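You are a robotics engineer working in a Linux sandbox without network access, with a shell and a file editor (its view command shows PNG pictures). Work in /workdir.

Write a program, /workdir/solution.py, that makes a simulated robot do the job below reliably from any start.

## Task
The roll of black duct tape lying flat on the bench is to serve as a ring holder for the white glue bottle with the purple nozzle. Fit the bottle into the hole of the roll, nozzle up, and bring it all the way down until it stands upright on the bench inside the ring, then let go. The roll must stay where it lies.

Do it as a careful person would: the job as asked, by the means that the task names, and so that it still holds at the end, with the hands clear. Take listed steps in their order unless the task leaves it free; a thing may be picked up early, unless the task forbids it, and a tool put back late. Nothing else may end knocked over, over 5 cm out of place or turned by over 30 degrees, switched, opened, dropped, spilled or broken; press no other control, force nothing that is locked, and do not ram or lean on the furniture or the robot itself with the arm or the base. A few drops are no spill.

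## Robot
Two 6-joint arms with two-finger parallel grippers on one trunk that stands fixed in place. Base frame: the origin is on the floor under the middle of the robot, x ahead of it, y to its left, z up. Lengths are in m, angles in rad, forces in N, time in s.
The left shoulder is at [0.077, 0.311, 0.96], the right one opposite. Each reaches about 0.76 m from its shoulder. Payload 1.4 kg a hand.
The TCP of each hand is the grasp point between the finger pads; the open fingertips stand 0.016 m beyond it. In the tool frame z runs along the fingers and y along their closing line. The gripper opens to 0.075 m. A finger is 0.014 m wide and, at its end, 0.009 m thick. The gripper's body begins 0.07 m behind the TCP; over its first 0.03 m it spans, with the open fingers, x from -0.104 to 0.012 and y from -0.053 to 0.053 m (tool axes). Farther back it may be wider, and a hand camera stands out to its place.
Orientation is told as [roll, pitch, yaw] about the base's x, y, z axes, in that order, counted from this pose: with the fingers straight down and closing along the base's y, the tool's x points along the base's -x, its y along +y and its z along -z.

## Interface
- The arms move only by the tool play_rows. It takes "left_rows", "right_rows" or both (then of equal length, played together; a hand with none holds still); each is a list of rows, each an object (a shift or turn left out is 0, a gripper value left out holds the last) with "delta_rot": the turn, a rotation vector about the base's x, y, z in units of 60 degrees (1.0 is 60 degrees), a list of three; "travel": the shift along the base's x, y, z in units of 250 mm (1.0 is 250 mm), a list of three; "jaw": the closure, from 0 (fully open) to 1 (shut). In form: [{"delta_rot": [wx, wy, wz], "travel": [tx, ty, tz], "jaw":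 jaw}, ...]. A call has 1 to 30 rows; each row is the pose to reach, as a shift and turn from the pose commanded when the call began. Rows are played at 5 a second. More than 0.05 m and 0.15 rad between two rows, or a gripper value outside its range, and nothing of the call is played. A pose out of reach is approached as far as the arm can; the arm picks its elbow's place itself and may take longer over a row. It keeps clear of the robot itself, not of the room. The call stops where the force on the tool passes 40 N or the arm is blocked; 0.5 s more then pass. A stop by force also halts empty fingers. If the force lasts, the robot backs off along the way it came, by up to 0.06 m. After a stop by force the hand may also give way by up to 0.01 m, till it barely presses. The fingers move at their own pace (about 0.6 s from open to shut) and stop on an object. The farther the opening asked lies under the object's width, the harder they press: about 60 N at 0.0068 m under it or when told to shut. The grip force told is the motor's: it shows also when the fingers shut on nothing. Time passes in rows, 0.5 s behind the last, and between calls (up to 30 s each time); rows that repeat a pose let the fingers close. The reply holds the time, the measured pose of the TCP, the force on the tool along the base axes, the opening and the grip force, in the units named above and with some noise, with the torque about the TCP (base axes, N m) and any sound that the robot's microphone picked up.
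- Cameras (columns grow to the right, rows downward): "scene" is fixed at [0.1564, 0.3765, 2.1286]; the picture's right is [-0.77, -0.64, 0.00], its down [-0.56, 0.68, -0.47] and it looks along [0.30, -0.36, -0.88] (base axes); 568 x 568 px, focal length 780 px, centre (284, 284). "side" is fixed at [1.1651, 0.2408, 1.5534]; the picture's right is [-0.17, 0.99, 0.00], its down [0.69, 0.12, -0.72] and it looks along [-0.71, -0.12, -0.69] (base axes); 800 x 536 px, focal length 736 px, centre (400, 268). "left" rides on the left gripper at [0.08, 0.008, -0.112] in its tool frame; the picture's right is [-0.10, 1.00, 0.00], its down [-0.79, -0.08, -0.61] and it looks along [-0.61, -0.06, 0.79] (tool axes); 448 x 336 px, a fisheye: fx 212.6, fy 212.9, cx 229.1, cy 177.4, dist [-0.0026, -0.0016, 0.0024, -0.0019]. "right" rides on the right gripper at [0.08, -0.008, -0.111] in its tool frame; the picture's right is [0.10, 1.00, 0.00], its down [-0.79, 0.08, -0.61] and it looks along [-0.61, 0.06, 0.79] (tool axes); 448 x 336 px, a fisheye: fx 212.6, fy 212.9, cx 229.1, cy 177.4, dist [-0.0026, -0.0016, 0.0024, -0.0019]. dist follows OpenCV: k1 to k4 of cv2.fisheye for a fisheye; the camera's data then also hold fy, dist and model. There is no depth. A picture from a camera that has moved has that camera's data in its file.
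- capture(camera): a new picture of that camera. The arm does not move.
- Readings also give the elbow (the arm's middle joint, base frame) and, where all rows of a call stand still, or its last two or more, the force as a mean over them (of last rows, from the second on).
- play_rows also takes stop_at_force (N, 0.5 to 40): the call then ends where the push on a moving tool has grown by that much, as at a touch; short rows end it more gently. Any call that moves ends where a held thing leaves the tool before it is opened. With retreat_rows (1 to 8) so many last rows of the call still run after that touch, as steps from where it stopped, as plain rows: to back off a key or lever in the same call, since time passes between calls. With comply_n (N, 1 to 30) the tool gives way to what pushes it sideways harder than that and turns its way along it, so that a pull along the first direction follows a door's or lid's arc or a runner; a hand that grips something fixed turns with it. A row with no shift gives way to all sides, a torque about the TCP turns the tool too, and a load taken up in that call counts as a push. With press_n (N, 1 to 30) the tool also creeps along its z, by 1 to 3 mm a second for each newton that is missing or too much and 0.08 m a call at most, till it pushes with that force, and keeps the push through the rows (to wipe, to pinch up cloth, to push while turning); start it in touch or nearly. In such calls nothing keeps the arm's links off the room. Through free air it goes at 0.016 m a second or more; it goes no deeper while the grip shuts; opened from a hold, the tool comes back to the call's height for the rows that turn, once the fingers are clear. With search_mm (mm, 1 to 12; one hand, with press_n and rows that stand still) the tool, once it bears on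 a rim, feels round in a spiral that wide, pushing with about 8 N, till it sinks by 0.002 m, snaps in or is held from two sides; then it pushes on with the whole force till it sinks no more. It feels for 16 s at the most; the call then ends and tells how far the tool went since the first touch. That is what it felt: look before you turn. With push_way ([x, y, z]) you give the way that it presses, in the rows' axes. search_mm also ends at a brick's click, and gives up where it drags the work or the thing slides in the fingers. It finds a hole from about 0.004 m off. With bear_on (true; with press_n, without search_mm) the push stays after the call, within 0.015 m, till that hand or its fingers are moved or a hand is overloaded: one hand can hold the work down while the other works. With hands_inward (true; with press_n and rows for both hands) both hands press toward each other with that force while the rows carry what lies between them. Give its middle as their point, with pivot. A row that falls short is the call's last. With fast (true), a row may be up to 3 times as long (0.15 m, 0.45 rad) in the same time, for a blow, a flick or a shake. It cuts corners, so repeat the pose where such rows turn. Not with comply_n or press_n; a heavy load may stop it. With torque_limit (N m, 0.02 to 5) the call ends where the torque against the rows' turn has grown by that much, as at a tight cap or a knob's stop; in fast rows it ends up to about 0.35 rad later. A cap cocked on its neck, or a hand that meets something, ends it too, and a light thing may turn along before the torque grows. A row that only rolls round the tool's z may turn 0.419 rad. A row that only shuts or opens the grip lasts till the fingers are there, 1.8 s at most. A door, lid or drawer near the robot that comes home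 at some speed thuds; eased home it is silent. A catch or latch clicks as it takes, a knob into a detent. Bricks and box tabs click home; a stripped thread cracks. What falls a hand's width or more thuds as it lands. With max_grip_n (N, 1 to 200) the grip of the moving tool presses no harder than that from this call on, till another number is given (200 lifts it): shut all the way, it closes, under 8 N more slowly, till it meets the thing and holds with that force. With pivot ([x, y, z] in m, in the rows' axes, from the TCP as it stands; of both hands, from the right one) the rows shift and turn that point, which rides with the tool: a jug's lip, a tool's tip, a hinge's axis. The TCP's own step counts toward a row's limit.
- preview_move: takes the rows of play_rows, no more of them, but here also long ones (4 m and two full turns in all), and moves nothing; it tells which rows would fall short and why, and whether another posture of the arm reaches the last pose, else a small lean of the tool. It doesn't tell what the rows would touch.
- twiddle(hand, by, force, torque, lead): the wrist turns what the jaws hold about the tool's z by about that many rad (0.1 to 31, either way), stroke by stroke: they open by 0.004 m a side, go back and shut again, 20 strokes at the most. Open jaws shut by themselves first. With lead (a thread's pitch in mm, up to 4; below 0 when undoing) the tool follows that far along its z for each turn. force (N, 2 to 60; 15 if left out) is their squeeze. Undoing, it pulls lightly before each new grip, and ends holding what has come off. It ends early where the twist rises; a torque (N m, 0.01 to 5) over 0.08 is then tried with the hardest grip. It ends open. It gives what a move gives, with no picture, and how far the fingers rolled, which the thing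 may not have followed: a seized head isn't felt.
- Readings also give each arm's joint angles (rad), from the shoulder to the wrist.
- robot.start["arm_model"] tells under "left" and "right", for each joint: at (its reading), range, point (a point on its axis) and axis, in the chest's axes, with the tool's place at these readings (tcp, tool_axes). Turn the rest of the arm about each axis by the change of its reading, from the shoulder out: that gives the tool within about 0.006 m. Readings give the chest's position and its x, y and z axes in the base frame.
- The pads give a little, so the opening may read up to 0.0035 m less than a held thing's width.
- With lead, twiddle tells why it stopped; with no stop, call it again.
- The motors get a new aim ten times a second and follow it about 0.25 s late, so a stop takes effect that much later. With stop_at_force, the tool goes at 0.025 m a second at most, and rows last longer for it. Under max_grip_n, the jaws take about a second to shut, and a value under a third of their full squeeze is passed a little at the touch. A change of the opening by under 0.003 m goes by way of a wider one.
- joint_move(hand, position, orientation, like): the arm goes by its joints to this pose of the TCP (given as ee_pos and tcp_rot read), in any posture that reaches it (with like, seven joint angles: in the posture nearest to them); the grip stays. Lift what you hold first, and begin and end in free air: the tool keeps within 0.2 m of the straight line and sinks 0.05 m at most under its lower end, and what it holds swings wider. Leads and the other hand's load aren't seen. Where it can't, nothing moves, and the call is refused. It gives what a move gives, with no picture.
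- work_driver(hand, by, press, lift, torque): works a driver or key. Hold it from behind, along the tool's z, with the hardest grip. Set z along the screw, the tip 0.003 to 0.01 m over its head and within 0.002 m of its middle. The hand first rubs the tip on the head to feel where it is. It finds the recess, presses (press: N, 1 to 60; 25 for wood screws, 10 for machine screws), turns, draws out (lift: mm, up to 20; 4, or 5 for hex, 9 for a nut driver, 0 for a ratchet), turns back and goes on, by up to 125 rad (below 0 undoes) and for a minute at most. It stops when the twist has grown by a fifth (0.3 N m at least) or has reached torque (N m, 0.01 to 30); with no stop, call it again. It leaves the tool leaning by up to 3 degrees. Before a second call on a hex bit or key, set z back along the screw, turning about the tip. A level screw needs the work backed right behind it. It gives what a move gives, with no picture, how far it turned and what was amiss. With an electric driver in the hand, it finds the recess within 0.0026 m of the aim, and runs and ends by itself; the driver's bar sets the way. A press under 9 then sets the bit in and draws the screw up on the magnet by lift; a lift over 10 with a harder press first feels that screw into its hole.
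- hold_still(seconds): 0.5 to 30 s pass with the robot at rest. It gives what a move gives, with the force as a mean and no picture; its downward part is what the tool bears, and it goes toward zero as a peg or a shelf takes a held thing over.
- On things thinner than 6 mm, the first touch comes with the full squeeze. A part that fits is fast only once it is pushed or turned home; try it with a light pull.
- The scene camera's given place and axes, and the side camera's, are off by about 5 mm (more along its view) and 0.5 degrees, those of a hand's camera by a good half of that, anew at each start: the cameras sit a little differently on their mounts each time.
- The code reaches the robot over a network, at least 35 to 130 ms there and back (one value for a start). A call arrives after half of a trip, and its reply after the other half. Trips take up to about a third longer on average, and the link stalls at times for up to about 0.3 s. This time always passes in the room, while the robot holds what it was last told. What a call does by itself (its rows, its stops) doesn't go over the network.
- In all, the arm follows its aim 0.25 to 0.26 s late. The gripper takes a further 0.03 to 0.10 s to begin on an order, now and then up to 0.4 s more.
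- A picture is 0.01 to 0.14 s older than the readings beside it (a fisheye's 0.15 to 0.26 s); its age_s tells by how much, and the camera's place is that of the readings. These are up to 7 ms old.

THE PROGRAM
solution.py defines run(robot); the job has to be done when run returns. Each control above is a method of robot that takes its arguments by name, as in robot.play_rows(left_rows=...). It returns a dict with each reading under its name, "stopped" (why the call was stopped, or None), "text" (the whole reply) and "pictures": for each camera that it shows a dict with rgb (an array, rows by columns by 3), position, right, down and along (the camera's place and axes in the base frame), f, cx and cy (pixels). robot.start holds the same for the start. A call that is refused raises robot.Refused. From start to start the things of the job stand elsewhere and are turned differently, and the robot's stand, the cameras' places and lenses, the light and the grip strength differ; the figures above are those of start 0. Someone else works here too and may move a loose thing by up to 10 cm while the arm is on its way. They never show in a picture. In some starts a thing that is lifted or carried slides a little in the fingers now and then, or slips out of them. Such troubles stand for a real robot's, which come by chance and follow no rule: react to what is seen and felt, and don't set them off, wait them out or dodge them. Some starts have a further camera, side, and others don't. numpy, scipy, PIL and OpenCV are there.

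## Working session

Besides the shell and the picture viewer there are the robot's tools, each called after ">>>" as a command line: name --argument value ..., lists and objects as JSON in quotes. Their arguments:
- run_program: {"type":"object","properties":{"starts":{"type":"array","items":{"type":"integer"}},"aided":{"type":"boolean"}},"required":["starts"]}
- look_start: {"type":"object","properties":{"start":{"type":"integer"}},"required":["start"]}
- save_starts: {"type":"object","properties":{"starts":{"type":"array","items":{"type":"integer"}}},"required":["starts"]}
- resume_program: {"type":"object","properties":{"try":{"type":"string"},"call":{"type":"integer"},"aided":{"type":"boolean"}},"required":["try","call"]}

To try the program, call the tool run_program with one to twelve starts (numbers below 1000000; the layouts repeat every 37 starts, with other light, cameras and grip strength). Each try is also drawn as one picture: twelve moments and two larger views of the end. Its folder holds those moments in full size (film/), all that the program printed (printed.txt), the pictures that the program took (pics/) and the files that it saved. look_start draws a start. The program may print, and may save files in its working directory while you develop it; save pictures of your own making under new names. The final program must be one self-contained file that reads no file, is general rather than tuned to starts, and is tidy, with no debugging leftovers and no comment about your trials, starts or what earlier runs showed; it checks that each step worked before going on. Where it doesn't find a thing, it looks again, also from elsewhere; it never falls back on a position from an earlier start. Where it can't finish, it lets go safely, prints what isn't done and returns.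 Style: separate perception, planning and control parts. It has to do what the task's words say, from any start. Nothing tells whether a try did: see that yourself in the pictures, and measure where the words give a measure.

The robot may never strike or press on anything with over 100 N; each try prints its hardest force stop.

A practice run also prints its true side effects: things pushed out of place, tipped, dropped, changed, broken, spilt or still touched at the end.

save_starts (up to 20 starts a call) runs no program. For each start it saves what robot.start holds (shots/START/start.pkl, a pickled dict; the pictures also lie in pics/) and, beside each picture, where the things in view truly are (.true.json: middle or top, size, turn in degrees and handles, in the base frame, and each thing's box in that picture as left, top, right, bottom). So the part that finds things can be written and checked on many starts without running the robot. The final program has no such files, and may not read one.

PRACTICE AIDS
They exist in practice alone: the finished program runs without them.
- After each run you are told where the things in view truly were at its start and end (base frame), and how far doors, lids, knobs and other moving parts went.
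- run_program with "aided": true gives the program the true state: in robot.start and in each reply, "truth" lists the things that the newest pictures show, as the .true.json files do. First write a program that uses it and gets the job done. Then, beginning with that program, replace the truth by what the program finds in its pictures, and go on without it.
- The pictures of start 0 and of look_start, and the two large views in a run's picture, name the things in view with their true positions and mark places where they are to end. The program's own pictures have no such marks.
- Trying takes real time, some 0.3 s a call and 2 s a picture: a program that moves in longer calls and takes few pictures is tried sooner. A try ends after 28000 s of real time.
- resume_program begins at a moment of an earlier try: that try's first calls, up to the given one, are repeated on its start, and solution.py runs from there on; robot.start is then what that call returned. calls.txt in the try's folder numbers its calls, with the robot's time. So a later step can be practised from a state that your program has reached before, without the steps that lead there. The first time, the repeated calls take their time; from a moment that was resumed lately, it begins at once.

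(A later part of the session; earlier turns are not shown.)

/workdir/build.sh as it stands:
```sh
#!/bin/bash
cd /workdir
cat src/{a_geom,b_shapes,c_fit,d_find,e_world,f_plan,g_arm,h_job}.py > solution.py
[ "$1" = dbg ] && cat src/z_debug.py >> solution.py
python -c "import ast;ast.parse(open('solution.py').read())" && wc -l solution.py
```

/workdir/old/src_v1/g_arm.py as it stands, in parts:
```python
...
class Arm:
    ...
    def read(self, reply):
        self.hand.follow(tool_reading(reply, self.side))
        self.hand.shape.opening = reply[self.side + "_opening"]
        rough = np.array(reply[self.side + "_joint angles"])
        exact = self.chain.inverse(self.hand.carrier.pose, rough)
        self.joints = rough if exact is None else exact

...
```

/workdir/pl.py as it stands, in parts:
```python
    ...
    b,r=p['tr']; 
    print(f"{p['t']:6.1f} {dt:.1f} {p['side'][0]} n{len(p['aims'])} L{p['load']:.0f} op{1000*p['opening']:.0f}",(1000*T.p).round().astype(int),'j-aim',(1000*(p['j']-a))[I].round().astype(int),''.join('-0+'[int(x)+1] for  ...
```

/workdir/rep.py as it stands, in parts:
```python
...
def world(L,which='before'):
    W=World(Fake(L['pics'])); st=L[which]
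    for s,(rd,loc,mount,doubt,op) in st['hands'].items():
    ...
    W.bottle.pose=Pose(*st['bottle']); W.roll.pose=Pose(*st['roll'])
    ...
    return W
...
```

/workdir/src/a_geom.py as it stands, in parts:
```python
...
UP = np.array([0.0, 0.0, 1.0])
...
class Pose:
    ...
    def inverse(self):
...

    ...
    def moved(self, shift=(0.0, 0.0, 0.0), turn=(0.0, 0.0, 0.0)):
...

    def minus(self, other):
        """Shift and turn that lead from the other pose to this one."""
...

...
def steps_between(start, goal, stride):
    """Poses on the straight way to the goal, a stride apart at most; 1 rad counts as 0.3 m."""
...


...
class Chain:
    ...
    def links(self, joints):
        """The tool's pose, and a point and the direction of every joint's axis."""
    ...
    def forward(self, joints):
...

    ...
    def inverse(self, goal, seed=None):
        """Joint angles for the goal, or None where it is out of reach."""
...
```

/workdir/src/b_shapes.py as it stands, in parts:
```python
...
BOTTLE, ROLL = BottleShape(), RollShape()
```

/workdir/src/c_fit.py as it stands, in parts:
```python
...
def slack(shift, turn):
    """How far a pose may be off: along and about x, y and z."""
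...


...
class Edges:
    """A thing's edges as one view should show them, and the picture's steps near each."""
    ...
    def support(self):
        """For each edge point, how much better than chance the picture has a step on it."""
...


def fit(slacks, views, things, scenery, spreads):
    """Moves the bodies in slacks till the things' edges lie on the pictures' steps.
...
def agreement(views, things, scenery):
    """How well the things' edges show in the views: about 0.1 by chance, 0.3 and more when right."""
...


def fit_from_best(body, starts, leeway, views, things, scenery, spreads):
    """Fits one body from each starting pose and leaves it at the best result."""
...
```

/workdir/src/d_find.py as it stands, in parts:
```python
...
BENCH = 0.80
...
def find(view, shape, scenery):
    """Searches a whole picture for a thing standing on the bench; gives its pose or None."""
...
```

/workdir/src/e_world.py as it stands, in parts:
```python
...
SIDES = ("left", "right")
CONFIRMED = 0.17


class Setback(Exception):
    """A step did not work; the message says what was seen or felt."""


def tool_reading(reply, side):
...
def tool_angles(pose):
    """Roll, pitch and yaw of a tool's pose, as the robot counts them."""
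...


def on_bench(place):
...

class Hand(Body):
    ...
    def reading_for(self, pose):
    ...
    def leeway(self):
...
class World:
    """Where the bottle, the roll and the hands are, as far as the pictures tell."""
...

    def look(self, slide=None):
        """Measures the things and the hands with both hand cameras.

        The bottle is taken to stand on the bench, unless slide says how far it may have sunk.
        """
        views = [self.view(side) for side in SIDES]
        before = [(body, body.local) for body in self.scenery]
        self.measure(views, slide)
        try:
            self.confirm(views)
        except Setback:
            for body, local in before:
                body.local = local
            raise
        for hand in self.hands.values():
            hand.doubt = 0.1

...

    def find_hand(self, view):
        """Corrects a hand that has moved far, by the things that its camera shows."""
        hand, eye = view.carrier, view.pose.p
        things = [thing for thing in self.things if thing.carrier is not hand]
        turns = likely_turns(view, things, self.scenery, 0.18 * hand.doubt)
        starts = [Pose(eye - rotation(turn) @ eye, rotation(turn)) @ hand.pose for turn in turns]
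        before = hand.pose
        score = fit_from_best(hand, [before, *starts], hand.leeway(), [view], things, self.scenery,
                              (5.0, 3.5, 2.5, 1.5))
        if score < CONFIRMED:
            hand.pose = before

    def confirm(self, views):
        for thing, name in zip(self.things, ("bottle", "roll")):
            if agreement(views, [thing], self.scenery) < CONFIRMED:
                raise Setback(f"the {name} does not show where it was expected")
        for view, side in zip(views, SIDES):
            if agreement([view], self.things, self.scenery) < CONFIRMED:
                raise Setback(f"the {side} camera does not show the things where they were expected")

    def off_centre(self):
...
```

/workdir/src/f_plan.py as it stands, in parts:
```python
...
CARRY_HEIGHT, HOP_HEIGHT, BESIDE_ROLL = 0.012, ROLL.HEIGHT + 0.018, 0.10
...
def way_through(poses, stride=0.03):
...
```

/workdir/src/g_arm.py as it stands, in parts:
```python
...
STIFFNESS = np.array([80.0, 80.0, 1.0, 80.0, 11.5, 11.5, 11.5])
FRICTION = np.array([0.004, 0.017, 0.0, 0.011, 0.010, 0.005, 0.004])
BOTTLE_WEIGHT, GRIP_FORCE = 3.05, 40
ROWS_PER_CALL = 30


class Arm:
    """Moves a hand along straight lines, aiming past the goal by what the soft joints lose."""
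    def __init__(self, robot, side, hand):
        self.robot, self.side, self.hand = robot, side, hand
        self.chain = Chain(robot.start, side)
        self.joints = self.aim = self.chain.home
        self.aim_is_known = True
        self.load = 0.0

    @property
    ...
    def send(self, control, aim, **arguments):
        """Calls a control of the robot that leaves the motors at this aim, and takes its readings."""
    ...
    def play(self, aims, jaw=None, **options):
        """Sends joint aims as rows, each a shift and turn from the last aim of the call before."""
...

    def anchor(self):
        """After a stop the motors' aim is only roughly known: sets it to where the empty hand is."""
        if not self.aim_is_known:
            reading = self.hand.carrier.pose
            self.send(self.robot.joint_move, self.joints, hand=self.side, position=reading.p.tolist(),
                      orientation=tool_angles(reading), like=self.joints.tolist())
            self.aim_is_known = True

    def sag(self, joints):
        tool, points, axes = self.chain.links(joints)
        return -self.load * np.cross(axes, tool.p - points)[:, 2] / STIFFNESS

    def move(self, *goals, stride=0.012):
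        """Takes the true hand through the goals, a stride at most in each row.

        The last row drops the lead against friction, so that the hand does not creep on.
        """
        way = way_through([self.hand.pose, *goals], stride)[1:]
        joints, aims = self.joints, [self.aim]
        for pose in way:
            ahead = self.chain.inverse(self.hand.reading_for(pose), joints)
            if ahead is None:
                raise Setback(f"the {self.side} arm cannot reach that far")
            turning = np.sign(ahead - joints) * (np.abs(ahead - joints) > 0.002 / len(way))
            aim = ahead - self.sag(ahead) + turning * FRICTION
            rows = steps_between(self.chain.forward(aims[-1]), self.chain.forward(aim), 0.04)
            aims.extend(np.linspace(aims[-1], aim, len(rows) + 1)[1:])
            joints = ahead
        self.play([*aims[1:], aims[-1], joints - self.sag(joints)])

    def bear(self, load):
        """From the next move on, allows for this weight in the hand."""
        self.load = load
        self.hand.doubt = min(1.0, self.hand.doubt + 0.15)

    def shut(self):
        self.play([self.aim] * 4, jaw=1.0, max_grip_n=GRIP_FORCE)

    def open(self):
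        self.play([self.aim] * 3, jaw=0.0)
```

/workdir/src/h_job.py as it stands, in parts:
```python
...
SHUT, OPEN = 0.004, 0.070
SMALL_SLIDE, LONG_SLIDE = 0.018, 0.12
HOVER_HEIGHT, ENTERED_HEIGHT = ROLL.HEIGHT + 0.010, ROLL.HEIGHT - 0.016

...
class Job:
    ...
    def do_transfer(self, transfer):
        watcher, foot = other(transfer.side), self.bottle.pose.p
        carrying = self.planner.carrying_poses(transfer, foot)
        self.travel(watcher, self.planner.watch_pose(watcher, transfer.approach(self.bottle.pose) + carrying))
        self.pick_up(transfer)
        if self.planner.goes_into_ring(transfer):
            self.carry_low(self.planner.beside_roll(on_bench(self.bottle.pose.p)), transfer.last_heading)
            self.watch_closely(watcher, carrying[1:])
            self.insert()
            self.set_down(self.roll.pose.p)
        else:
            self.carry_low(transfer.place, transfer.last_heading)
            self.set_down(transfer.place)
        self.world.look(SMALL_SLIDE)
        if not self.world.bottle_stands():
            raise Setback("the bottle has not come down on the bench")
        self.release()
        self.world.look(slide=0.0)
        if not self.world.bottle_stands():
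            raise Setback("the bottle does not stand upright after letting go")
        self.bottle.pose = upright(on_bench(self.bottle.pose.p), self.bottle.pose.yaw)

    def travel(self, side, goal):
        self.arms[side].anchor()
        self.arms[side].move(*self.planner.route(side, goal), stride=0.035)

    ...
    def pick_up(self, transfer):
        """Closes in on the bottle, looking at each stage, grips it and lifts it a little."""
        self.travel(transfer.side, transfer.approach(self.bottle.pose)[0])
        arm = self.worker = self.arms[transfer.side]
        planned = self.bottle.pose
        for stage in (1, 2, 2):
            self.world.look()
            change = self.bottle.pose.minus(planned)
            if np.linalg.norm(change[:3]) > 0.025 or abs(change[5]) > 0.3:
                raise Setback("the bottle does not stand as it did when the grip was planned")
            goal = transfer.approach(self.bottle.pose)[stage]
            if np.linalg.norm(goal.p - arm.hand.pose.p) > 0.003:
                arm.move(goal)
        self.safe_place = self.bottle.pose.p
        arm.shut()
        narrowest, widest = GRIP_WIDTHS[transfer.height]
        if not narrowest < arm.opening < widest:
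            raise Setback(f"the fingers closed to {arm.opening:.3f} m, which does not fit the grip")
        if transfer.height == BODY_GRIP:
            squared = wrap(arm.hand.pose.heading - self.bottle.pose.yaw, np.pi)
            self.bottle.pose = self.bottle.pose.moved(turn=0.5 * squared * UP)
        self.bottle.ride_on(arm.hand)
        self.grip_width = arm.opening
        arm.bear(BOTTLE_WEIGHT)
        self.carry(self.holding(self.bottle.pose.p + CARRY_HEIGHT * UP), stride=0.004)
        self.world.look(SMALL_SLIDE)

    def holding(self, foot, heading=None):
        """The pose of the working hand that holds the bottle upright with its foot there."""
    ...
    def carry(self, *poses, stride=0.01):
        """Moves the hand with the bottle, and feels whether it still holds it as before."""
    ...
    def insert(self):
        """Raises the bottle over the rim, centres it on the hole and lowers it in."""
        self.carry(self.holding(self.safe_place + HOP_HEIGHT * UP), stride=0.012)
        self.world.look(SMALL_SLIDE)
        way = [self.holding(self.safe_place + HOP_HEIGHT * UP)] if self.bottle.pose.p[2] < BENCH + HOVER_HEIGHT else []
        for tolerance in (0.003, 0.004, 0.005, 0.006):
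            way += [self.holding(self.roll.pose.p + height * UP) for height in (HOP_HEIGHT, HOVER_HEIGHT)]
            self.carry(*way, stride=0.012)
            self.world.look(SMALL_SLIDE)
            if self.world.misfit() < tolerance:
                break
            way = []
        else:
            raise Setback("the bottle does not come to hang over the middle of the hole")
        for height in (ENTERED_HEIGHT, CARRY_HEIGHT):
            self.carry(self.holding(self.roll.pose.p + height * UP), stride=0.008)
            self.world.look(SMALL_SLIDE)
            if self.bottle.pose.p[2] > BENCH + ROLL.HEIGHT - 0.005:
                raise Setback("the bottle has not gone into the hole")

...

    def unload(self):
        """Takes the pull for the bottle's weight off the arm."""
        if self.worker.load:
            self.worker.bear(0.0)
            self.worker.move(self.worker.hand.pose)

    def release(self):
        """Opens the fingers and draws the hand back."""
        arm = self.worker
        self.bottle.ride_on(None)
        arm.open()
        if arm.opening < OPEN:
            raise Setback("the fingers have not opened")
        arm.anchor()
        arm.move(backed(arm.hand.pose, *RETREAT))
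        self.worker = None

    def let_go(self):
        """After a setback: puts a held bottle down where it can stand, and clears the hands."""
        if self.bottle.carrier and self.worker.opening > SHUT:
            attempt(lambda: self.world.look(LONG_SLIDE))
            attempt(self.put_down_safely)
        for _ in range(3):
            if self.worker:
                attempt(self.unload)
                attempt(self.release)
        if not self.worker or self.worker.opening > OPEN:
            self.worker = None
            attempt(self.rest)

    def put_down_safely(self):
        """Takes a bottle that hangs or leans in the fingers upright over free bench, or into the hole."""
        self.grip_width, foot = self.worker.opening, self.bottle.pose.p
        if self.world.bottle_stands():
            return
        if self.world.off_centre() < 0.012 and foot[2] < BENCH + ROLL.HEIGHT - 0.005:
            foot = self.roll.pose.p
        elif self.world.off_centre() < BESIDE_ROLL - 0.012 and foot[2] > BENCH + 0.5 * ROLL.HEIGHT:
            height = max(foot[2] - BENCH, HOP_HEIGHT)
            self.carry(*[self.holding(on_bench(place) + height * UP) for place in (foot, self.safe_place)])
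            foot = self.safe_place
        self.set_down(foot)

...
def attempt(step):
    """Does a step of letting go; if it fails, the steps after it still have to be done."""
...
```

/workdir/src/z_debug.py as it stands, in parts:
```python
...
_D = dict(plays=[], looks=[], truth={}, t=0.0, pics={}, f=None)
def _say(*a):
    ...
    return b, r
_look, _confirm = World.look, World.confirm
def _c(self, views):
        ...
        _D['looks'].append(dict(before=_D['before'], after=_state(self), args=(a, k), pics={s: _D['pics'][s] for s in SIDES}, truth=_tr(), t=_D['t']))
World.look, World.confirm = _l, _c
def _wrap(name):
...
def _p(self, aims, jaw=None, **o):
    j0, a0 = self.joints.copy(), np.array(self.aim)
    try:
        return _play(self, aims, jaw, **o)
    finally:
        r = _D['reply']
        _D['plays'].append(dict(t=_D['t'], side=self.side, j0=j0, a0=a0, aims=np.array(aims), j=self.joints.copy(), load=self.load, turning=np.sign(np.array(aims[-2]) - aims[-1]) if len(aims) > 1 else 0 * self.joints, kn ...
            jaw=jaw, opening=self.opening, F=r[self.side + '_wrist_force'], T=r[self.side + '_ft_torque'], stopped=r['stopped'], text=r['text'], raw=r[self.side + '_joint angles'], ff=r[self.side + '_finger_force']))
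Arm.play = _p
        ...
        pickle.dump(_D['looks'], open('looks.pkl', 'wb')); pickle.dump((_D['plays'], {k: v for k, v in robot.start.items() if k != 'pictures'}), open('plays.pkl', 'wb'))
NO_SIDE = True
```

View /workdir/start0/pics/000_side.png

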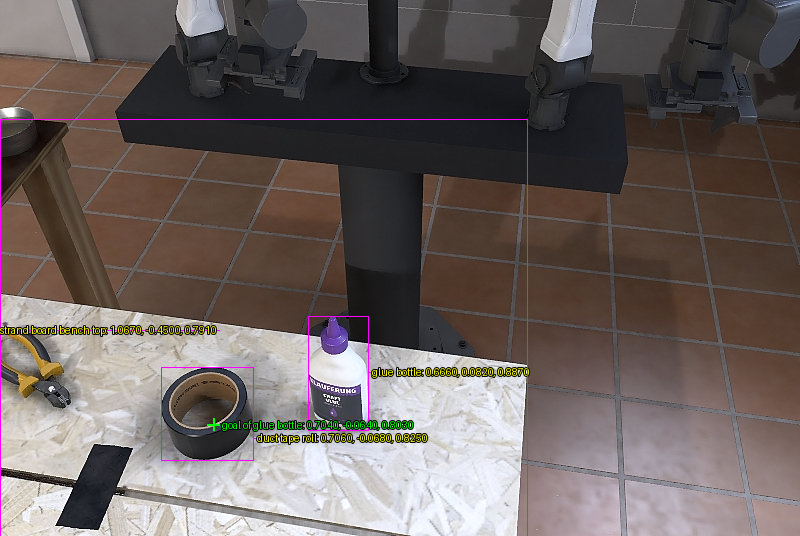

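```bash
cd /workdir && cp -r src old/src_v2 && python - <<'EOF'
import re
def sub(path, old, new, count=1):
    s=open(path).read()
    assert s.count(old)>=1, (path, old)
    if count==1: assert s.count(old)==1, (path, old, s.count(old))
    open(path,'w').write(s.replace(old,new))

# ---------------- arm
p='src/g_arm.py'
sub(p,"""BOTTLE_WEIGHT, GRIP_FORCE = 3.05, 40
""","""BOTTLE_WEIGHT, GRIP_FORCE = 3.05, 40
# A hand that rests turned much farther than this from its aim counts as blocked.
MOST_LEAD = 0.175
""")
sub(p,"""        self.aim_is_known = True
        self.load = 0.0
""","""        self.aim_is_known = False
        self.load = 0.0
""")
s=open(p).read()
a=s.index("    def anchor(self):"); b=s.index("    def bear(self, load):")
s=s[:a]+'''    def sag(self, joints):
        tool, points, axes = self.chain.links(joints)
        return -self.load * np.cross(axes, tool.p - points)[:, 2] / STIFFNESS

    def resting_aim(self, joints):
        """The aim that holds the arm still at these joints; friction takes over part of a long lead."""
        sag = self.sag(joints)
        hand = self.chain.forward(joints) @ self.hand.local
        lead = np.linalg.norm(hand.minus(self.chain.forward(joints - sag))[3:])
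        share = np.clip((lead - MOST_LEAD) / 0.04, 0.0, 0.9)
        return joints - sag + share * np.clip(sag, -FRICTION, FRICTION)

    def anchor(self):
        """Sets the motors' aim outright, for at the start and after a stop it is only roughly known."""
        aim = self.resting_aim(self.joints)
        pose = self.chain.forward(aim)
        self.send(self.robot.joint_move, aim, hand=self.side, position=pose.p.tolist(),
                  orientation=tool_angles(pose), like=aim.tolist())
        self.aim_is_known = True

    def move(self, *goals, stride=0.012):
        """Takes the true hand through the goals, a stride at most in each row."""
        if not self.aim_is_known:
            self.anchor()
        way = way_through([self.hand.pose, *goals], stride)[1:]
        joints, aims = self.joints, [self.aim]
        for pose in way:
            ahead = self.chain.inverse(self.hand.reading_for(pose), joints)
            if ahead is None:
                raise Setback(f"the {self.side} arm cannot reach that far")
            turning = np.sign(ahead - joints) * (np.abs(ahead - joints) > 0.002 / len(way))
            aim = ahead - self.sag(ahead) + turning * FRICTION
            rows = steps_between(self.chain.forward(aims[-1]), self.chain.forward(aim), 0.04)
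            aims.extend(np.linspace(aims[-1], aim, len(rows) + 1)[1:])
            joints = ahead
        self.play([*aims[1:], aims[-1], self.resting_aim(joints)])

'''+s[b:]
open(p,'w').write(s)

# ---------------- world
p='src/e_world.py'
sub(p,'''CONFIRMED = 0.17
''','''CONFIRMED = 0.17
# How far the bottle may be from where it is thought to be, and how far it may have sunk besides.
STANDING = slack([0.004, 0.004, 0.0005], [0.003, 0.003, 0.15]), 0.0
HELD = slack([0.001, 0.001, 0.003], [0.01, 0.01, 0.1]), 0.018
RELEASED = slack(0.004, [0.04, 0.04, 0.15]), 0.0
SLIPPED = slack(0.004, [0.04, 0.04, 0.15]), 0.12
''')
s=open(p).read()
a=s.index("    def look(self, slide=None):"); b=s.index("    def find_hand(self, view):")
s=s[:a]+'''    def find_roll(self):
        """Searches for the roll alone, in case it has been moved."""
        for camera in self.fixed_cameras:
            seen = find(self.view(camera), ROLL, [self.bottle, *self.hands.values()])
            if seen:
                self.roll.pose = seen
                return

    def look(self, state):
        """Measures the things and the hands with both hand cameras; if need be twice, trusting less."""
        try:
            self.measure(*state)
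        except Setback:
            for hand in self.hands.values():
                hand.doubt = min(1.0, hand.doubt + 0.4)
            self.measure(*(SLIPPED if self.bottle.carrier else state))

    def measure(self, leeway, slide):
        views = [self.view(side) for side in SIDES]
        before = [(body, body.local) for body in self.scenery]
        for view in views:
            if view.carrier.doubt > 0.3:
                self.find_hand(view)
        if slide:
            starts = [self.bottle.pose.moved(-depth * UP) for depth in np.arange(0, slide + 0.001, 0.006)]
            fit_from_best(self.bottle, starts, leeway, views, [self.bottle], self.scenery, (4.0, 2.5, 1.5))
        slacks = {hand: hand.leeway() for hand in self.hands.values()}
        slacks.update({self.bottle: leeway, self.roll: slack([0.001, 0.001, 0.0001], 0.0005)})
        fit(slacks, views, self.things, self.scenery, (4.0, 2.5, 1.5, 1.0, 1.0))
        try:
            self.confirm(views)
        except Setback:
            for body, local in before:
                body.local = local
            raise
        for hand in self.hands.values():
            hand.doubt = 0.1

'''+s[b:]
open(p,'w').write(s)
sub(p,'''            if agreement([view], self.things, self.scenery) < CONFIRMED:
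                raise Setback(f"the {side} camera does not show the things where they were expected")
''','''            rim = Edges(view, self.roll, self.scenery).support()
            if agreement([view], self.things, self.scenery) < CONFIRMED or len(rim) > 60 and rim.mean() < 0.15:
                raise Setback(f"the {side} camera does not show the things where they were expected")
''')

# ---------------- job
p='src/h_job.py'
sub(p,"SMALL_SLIDE, LONG_SLIDE = 0.018, 0.12\n","")
sub(p,"self.world.look(SMALL_SLIDE)","self.world.look(HELD)",0)
sub(p,"self.world.look(slide=0.0)","self.world.look(RELEASED)")
sub(p,"self.world.look()","self.world.look(STANDING)")
sub(p,"        self.arms[side].anchor()\n","")
sub(p,"        arm.anchor()\n","")
s=open(p).read()
a=s.index("        for height in (ENTERED_HEIGHT, CARRY_HEIGHT):"); b=s.index("    def unload(self):")
s=s[:a]+'''        self.carry(self.holding(self.roll.pose.p + ENTERED_HEIGHT * UP), stride=0.008)
        self.world.look(HELD)
        if self.bottle.pose.p[2] > BENCH + ROLL.HEIGHT - 0.005:
            raise Setback("the bottle has not gone into the hole")

    def set_down(self, place):
        """Lowers the bottle till the bench takes its weight; the soft arm sinks as long as it does not."""
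        goal = self.holding(on_bench(place) - 0.005 * UP)
        for _ in range(3):
            self.worker.bear(BOTTLE_WEIGHT)
            self.carry(goal, stride=0.006)
            height = self.worker.hand.pose.p[2]
            self.unload()
            sunk = height - self.worker.hand.pose.p[2]
            if sunk < 0.012:
                return
            goal = goal.moved(-sunk * UP)
        raise Setback("the bottle finds nothing to stand on")

'''+s[b:]
open(p,'w').write(s)
sub(p,"self.carry(*way, stride=0.012)","self.carry(*way, stride=0.015)")
sub(p,"attempt(lambda: self.world.look(LONG_SLIDE))","attempt(self.look_at_held_bottle)")
sub(p,"    def put_down_safely(self):",'''    def look_at_held_bottle(self):
        try:
            self.world.look(SLIPPED)
        except Setback:
            self.world.find_roll()
            self.world.look(SLIPPED)

    def put_down_safely(self):''')
sub('src/g_arm.py','''        self.load = load
        self.hand.doubt = min(1.0, self.hand.doubt + 0.15)
''','''        if load != self.load:
            self.load, self.hand.doubt = load, min(1.0, self.hand.doubt + 0.15)
''')

# debug tail
p='src/z_debug.py'
sub(p,"_look, _confirm = World.look, World.confirm","_look, _confirm = World.measure, World.confirm")
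sub(p,"World.look, World.confirm = _l, _c","World.measure, World.confirm = _l, _c")
sub(p,"NO_SIDE = True","""_anchor = Arm.anchor
def _a(self):
    p0 = self.hand.pose.p; t0 = _D['t']
    try:
        _anchor(self)
    finally:
        _say('anchor', self.side, 'load', self.load, 'moved', np.round(1000 * (self.hand.pose.p - p0), 1), 'dt', round(_D['t'] - t0, 1), _D['reply']['stopped'])
Arm.anchor = _a
_rest = Arm.resting_aim
def _r(self, j):
    a = _rest(self, j); h = self.chain.forward(j) @ self.hand.local
    _D['lead'] = [round(float(np.linalg.norm(h.minus(self.chain.forward(x))[3:])), 3) for x in (j - self.sag(j), a)]
    return a
Arm.resting_aim = _r
NO_SIDE = True""")
sub(p,"jaw=jaw, opening=self.opening,","jaw=jaw, lead=_D.get('lead'), opening=self.opening,")
sub('pl.py',"(p['stopped'] or '')[11:60])","p.get('lead'),(p['stopped'] or '')[11:60])")
EOF
./build.sh dbg
```

```text
1420 solution.py
```

>>> run_program --starts '[0,37]' --aided true

```text
start 0: the program ran to its end; ended at 118 s after 79 calls; force stops 0; side effects: none; picture: runs/013_start0/film.png
truly, at the start (base frame, m): glue bottle middle [0.666, 0.082, 0.887], turned 83.0 degrees; strand board bench top middle [1.067, -0.45, 0.791], turned -90.0 degrees; duct tape roll middle [0.706, -0.068, 0.825], turned -52.0 degrees
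truly, at the end (base frame, m): glue bottle middle [0.709, -0.067, 0.887], turned 22.0 degrees; strand board bench top middle [1.067, -0.45, 0.791], turned -90.0 degrees; duct tape roll middle [0.706, -0.068, 0.825], turned -52.0 degrees; oil dish middle [0.205, -0.625, 0.82], turned -90.0 degrees; paint brush middle [0.36, -0.68, 0.808], turned 94.0 degrees; pencil middle [0.425, -0.655, 0.804], turned -98.0 degrees; seam roller middle [0.62, -0.501, 0.812], turned -122.0 degrees; pliers handle middle [0.654, -0.32, 0.809], turned to 0.0 degrees (shut 0.0, open 28.0); roller wheel middle [0.659, -0.438, 0.816], turned to -0.2 degrees (shut 0.0, open 360.0)
truly, parts that move: pliers handle turns from 0 (shut) to 28 (open) degrees: 0 at the start, 0 to 0 on the way, 0 at the end; roller wheel turns from 0 (shut) to 360 (open) degrees: -0.2 at the start, -0.2 to -0.2 on the way, -0.2 at the end; tape release button slides from 0 (shut) to 3 (open) mm: -0 at the start, -0 to -0 on the way, -0 at the end
left h0.141 dip15 10>-44
right h0.084 dip20 27>19
Done: the bottle stands upright on the bench inside the roll.

start 37: the program ran to its end; ended at 119 s after 76 calls; force stops 0; side effects: none; picture: runs/013_start37/film.png
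truly, at the start (base frame, m): glue bottle middle [0.666, 0.082, 0.887], turned 83.0 degrees; strand board bench top middle [1.067, -0.45, 0.791], turned -90.0 degrees; duct tape roll middle [0.706, -0.068, 0.825], turned -52.0 degrees; pliers handle middle [0.654, -0.32, 0.809], turned to 0.0 degrees (shut 0.0, open 28.0)
truly, at the end (base frame, m): glue bottle middle [0.709, -0.068, 0.887], turned 21.0 degrees; strand board bench top middle [1.067, -0.45, 0.791], turned -90.0 degrees; duct tape roll middle [0.706, -0.068, 0.825], turned -52.0 degrees; oil dish middle [0.205, -0.625, 0.82], turned -90.0 degrees; pencil middle [0.425, -0.655, 0.804], turned -98.0 degrees; paint brush middle [0.36, -0.68, 0.808], turned 94.0 degrees; pliers handle middle [0.654, -0.32, 0.809], turned to 0.0 degrees (shut 0.0, open 28.0); seam roller middle [0.619, -0.501, 0.812], turned -122.0 degrees; roller wheel middle [0.658, -0.439, 0.816], turned to -0.2 degrees (shut 0.0, open 360.0); pliers middle [0.68, -0.323, 0.808], turned -121.0 degrees
truly, parts that move: pliers handle turns from 0 (shut) to 28 (open) degrees: 0 at the start, 0 to 0 on the way, 0 at the end; roller wheel turns from 0 (shut) to 360 (open) degrees: -0.2 at the start, -0.2 to -0.2 on the way, -0.2 at the end
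left h0.141 dip25 11>-43
right h0.084 dip20 28>20
Done: the bottle stands upright on the bench inside the roll.
```

```bash
cd /workdir && cat runs/013_start0/trace.txt | cut -c1-190; python pl.py 013_start0 55 200 | cut -c1-200
```

```text
   0.0 find_things 
   0.0    true [0.666, 0.082, 0.887] 83.0 0 [0.706, -0.068, 0.825] op [0.0748, 0.0751]
   0.0 do_transfer left h0.141 dip15 10>-44
   5.3 anchor right load 0.0 moved [ 0.1 -0.1  0. ] dt 5.3 None
   8.4 pick_up 
   9.2 anchor left load 0.0 moved [-0.1  0.   0. ] dt 0.8 None
  13.3 look0 0.48/123 0.34/173 0.58/84 0.56/209 off [-40.7 149.2   0.1] err [-0.7 -0.7  0.6] yaw 0 tilt 0.0/0  l:d1.00 22.6mm 4.5 r:d1.00 18.7mm 5.0
  18.4 look1 0.54/271 0.69/124 0.56/83 0.57/207 off [-40.2 151.3   0.2] err [-0.2  1.5  0.7] yaw 1 tilt 0.1/0  l:d0.45 5.2mm 1.8 r:d0.10 0.3mm 0.1
  22.1 look2 0.53/260 0.70/72 0.57/83 0.55/209 off [-40.1 151.2  -0.1] err [-0.   1.3  0.4] yaw 0 tilt 0.1/0  l:d0.34 2.9mm 0.7 r:d0.10 0.1mm 0.0
  28.4 look3 0.56/249 0.67/67 0.56/68 0.57/208 off [-39.3 150.4  14.4] err [-0.3  1.  -1.1] yaw 0 tilt 0.3/0  l:d0.32 1.6mm 0.3 r:d0.10 0.1mm 0.0
  28.4    true [0.667, 0.081, 0.903] 83.0 0 [0.706, -0.068, 0.825] op [0.0291, 0.0751]
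  47.9 look4 0.54/251 0.61/72 0.62/95 0.54/205 off [-13.5  97.9  15. ] err [ 0.5  1.1 -0.6] yaw -0 tilt 3.1/3  l:d0.93 9.0mm 3.4 r:d0.10 0.1mm 0.1
  47.9 set_down 
  52.2    true [0.682, 0.027, 0.888] 30.0 1 [0.706, -0.068, 0.825] op [0.0291, 0.0751]
  52.2 look5 0.54/247 0.66/58 0.61/99 0.54/205 off [-22.2  95.   -0.2] err [ 0.5  0.4 -0.7] yaw -1 tilt 0.9/1  l:d0.34 0.8mm 0.5 r:d0.10 0.1mm 0.0
  52.2 release 
  58.4    true [0.684, 0.026, 0.887] 30.0 0 [0.706, -0.068, 0.825] op [0.0749, 0.0751]
  58.4 look6 0.53/200 0.67/64 0.60/114 0.55/205 off [-21.8  94.2  -0.1] err [-0.7 -0.1  0.4] yaw -0 tilt 0.6/0  l:d0.44 0.6mm 1.1 r:d0.10 0.1mm 0.1
  58.4 do_transfer right h0.084 dip20 27>19
  62.6 pick_up 
  64.6 look7 0.40/157 0.64/57 0.52/218 0.75/139 off [-22.5  93.8  -0.1] err [-0.5 -0.2  0.4] yaw 0 tilt 0.0/0  l:d0.80 9.7mm 0.9 r:d0.88 16.4mm 3.7
  69.3 look8 0.40/152 0.56/21 0.51/262 0.62/120 off [-22.9  93.7  -0.2] err [-1.  -0.3  0.3] yaw 0 tilt 0.1/0  l:d0.10 0.1mm 0.1 r:d0.34 1.1mm 1.6
  73.2 look9 0.37/81 0.59/47 0.45/279 0.54/90 off [-22.9  93.5   0.3] err [-1.1 -0.1  0.8] yaw -0 tilt 0.3/0  l:d0.10 0.2mm 0.1 r:d0.34 2.7mm 0.8
  80.5 look10 0.34/100 0.61/54 0.48/246 0.67/106 off [-23.6  92.4   7.2] err [ 0.4 -0.5  0.6] yaw -1 tilt 2.3/2  l:d0.10 0.3mm 0.1 r:d0.30 3.2mm 1.0
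  80.5    true [0.685, 0.023, 0.894] 30.0 2 [0.706, -0.068, 0.825] op [0.0749, 0.0411]
  85.4 look11 0.44/71 0.63/58 0.46/243 0.70/106 off [-20.7  93.   11.6] err [-0.   0.6  1.1] yaw -1 tilt 1.1/1  l:d0.10 0.2mm 0.1 r:d0.22 2.2mm 1.0
  85.4 insert 
  89.0 look12 0.51/85 0.61/68 0.49/241 0.45/145 off [-22.2  93.8  62.7] err [ 1.2  0.1 -0.8] yaw 0 tilt 0.5/1  l:d0.10 0.6mm 0.1 r:d0.27 2.0mm 0.9
  92.9 look13 0.44/91 0.58/75 0.52/243 0.64/145 off [-3.   5.1 61.6] err [-0.2 -0.5  0.1] yaw 0 tilt 1.2/1  l:d0.10 0.4mm 0.0 r:d0.38 4.0mm 1.4
  95.9 look14 0.44/94 0.58/75 0.52/245 0.64/162 off [-0.4  2.9 60. ] err [-0.4 -0.4  0.5] yaw 0 tilt 0.2/1  l:d0.10 0.3mm 0.0 r:d0.12 0.5mm 0.1
  98.9 look15 0.31/66 0.61/75 0.55/196 0.64/105 off [-1.7  0.9 30.8] err [-1.5 -1.2 -0.7] yaw 0 tilt 0.1/0  l:d0.10 0.2mm 0.1 r:d0.18 0.5mm 0.1
  98.9 set_down 
 103.7    true [0.708, -0.067, 0.888] 22.0 1 [0.706, -0.068, 0.825] op [0.0749, 0.0411]
 103.7 look16 0.21/41 0.61/76 0.47/127 0.54/129 off [ 0.3  0.3 -0.9] err [-0.7 -0.9 -1.4] yaw -1 tilt 0.6/1  l:d0.10 0.1mm 0.1 r:d0.36 1.9mm 1.0
 103.7 release 
 109.6    true [0.709, -0.067, 0.887] 22.0 0 [0.706, -0.068, 0.825] op [0.0749, 0.0749]
 109.6 look17 0.33/81 0.62/74 0.49/150 0.72/128 off [ 0.6  0.8 -0.3] err [-0.8 -0.5  0.2] yaw 0 tilt 1.0/0  l:d0.10 0.1mm 0.1 r:d0.44 3.9mm 1.0
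  55.4 3.2 l n3 L0 op75 [699  25 928] j-aim [ 0  0 -1  5  0  0] 000000 dz-1 pk1/4 sp36 b 684 26 887 0 r 706 -68 [0.071, 0.071] 
  58.4 3.0 l n12 L0 op75 [619  99 957] j-aim [ 2  0 -3 10  2  1] --+--- dz-1 pk8/26 sp122 b 684 26 887 0 r 706 -68 [0.077, 0.077] 
  62.6 4.2 l n6 L0 op75 [485 128 948] j-aim [ -4   0   1  -1 -10  -3] +-+++- dz-0 pk5/12 sp158 b 684 26 887 0 r 706 -68 [0.095, 0.095] 
  64.6 2.0 r n7 L0 op75 [564 -33 961] j-aim [-2  3  3 -2 -5  0] +++-++ dz-3 pk10/15 sp168 b 684 26 887 0 r 706 -68 [0.088, 0.088] 
  69.3 4.7 r n8 L0 op75 [607  -6 915] j-aim [ 0  1 -3  1 -4 -3] -+---+ dz1 pk5/9 sp132 b 684 26 887 0 r 706 -68 [0.096, 0.096] 
  73.2 3.9 r n9 L0 op75 [674  28 911] j-aim [ 0 -3  2  1 -3  2] -+-+-+ dz1 pk10/16 sp56 b 684 26 887 0 r 706 -68 [0.085, 0.085] 
  75.9 2.7 r n3 L0 op75 [674  29 911] j-aim [-1 -3  2  2 -2 -2] +++-+- dz1 pk15/18 sp57 b 684 26 887 0 r 706 -68 [0.096, 0.096] 
  78.5 2.6 r n4 L0 op41 [674  30 911] j-aim [-1 -2  1  0 -6  0] 000000 dz1 pk1/6 sp57 b 686 22 888 2 r 706 -68 [0.096, 0.096] 
  80.5 2.0 r n7 L3 op41 [674  30 919] j-aim [ 1 25 10 58  0 -1] 0--+-+ dz-35 pk59/128 sp55 b 685 23 894 2 r 706 -68 [0.193, 0.176] 
  83.8 3.3 r n5 L3 op41 [673  33 920] j-aim [ 0 15  7 49  0  1] +---++ dz-25 pk48/121 sp54 b 686 23 896 0 r 706 -68 [0.204, 0.177] 
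  85.4 1.6 r n5 L3 op41 [672  36 923] j-aim [-1 14  3 58 -4 -1] ++-+++ dz-24 pk30/88 sp53 b 685 26 898 1 r 706 -68 [0.204, 0.177] 
  89.0 3.6 r n8 L3 op41 [670  33 975] j-aim [ 0 14 12 48  1 -1] ---+-+ dz-26 pk57/125 sp46 b 682 26 951 1 r 706 -68 [0.209, 0.177] 
  92.9 3.9 r n10 L3 op41 [693 -60 973] j-aim [ 3 18 10 48  6  2] 0++--+ dz-28 pk28/78 sp65 b 704 -64 949 1 r 706 -68 [0.195, 0.177] 
  95.9 3.0 r n4 L3 op41 [696 -61 971] j-aim [ 3 15  9 52  3  5] 0++-++ dz-26 pk26/79 sp64 b 706 -65 947 1 r 706 -68 [0.198, 0.176] 
  98.9 3.0 r n6 L3 op41 [695 -62 943] j-aim [ 3 13 18 47  4  3] -++--- dz-28 pk29/82 sp71 b 706 -66 920 0 r 706 -68 [0.199, 0.176] 
 102.4 3.5 r n8 L3 op41 [697 -62 912] j-aim [ 1  8 13 46  0  0] -++-+- dz-22 pk23/72 sp76 b 708 -67 888 1 r 706 -68 [0.199, 0.176] 
 103.7 1.3 r n3 L0 op41 [697 -61 910] j-aim [ 1  2 -2  3  0  1] 000000 dz-1 pk2/4 sp75 b 708 -67 888 1 r 706 -68 [0.099, 0.099] 
 106.5 2.8 r n3 L0 op75 [697 -62 910] j-aim [ 1  2 -2  4  2  2] 000000 dz-1 pk2/4 sp75 b 709 -67 887 0 r 706 -68 [0.099, 0.099] 
 109.6 3.1 r n12 L0 op75 [593 -98 939] j-aim [ 0  2  0  0 -3 -2] +-+-+0 dz-1 pk8/18 sp178 b 709 -67 887 0 r 706 -68 [0.109, 0.109] 
 113.9 4.3 l n11 L0 op75 [ 293  358 1031] j-aim [ 2 -5  1 -1  5  2] ---+-- dz1 pk6/17 sp169 b 709 -67 887 0 r 706 -68 [0.096, 0.096] 
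 117.6 3.7 r n15 L0 op75 [ 294 -350 1069] j-aim [ 6  5  0 -4  3  1] -+-+-- dz-1 pk2/13 sp155 b 709 -67 887 0 r 706 -68 [0.094, 0.094] 
```

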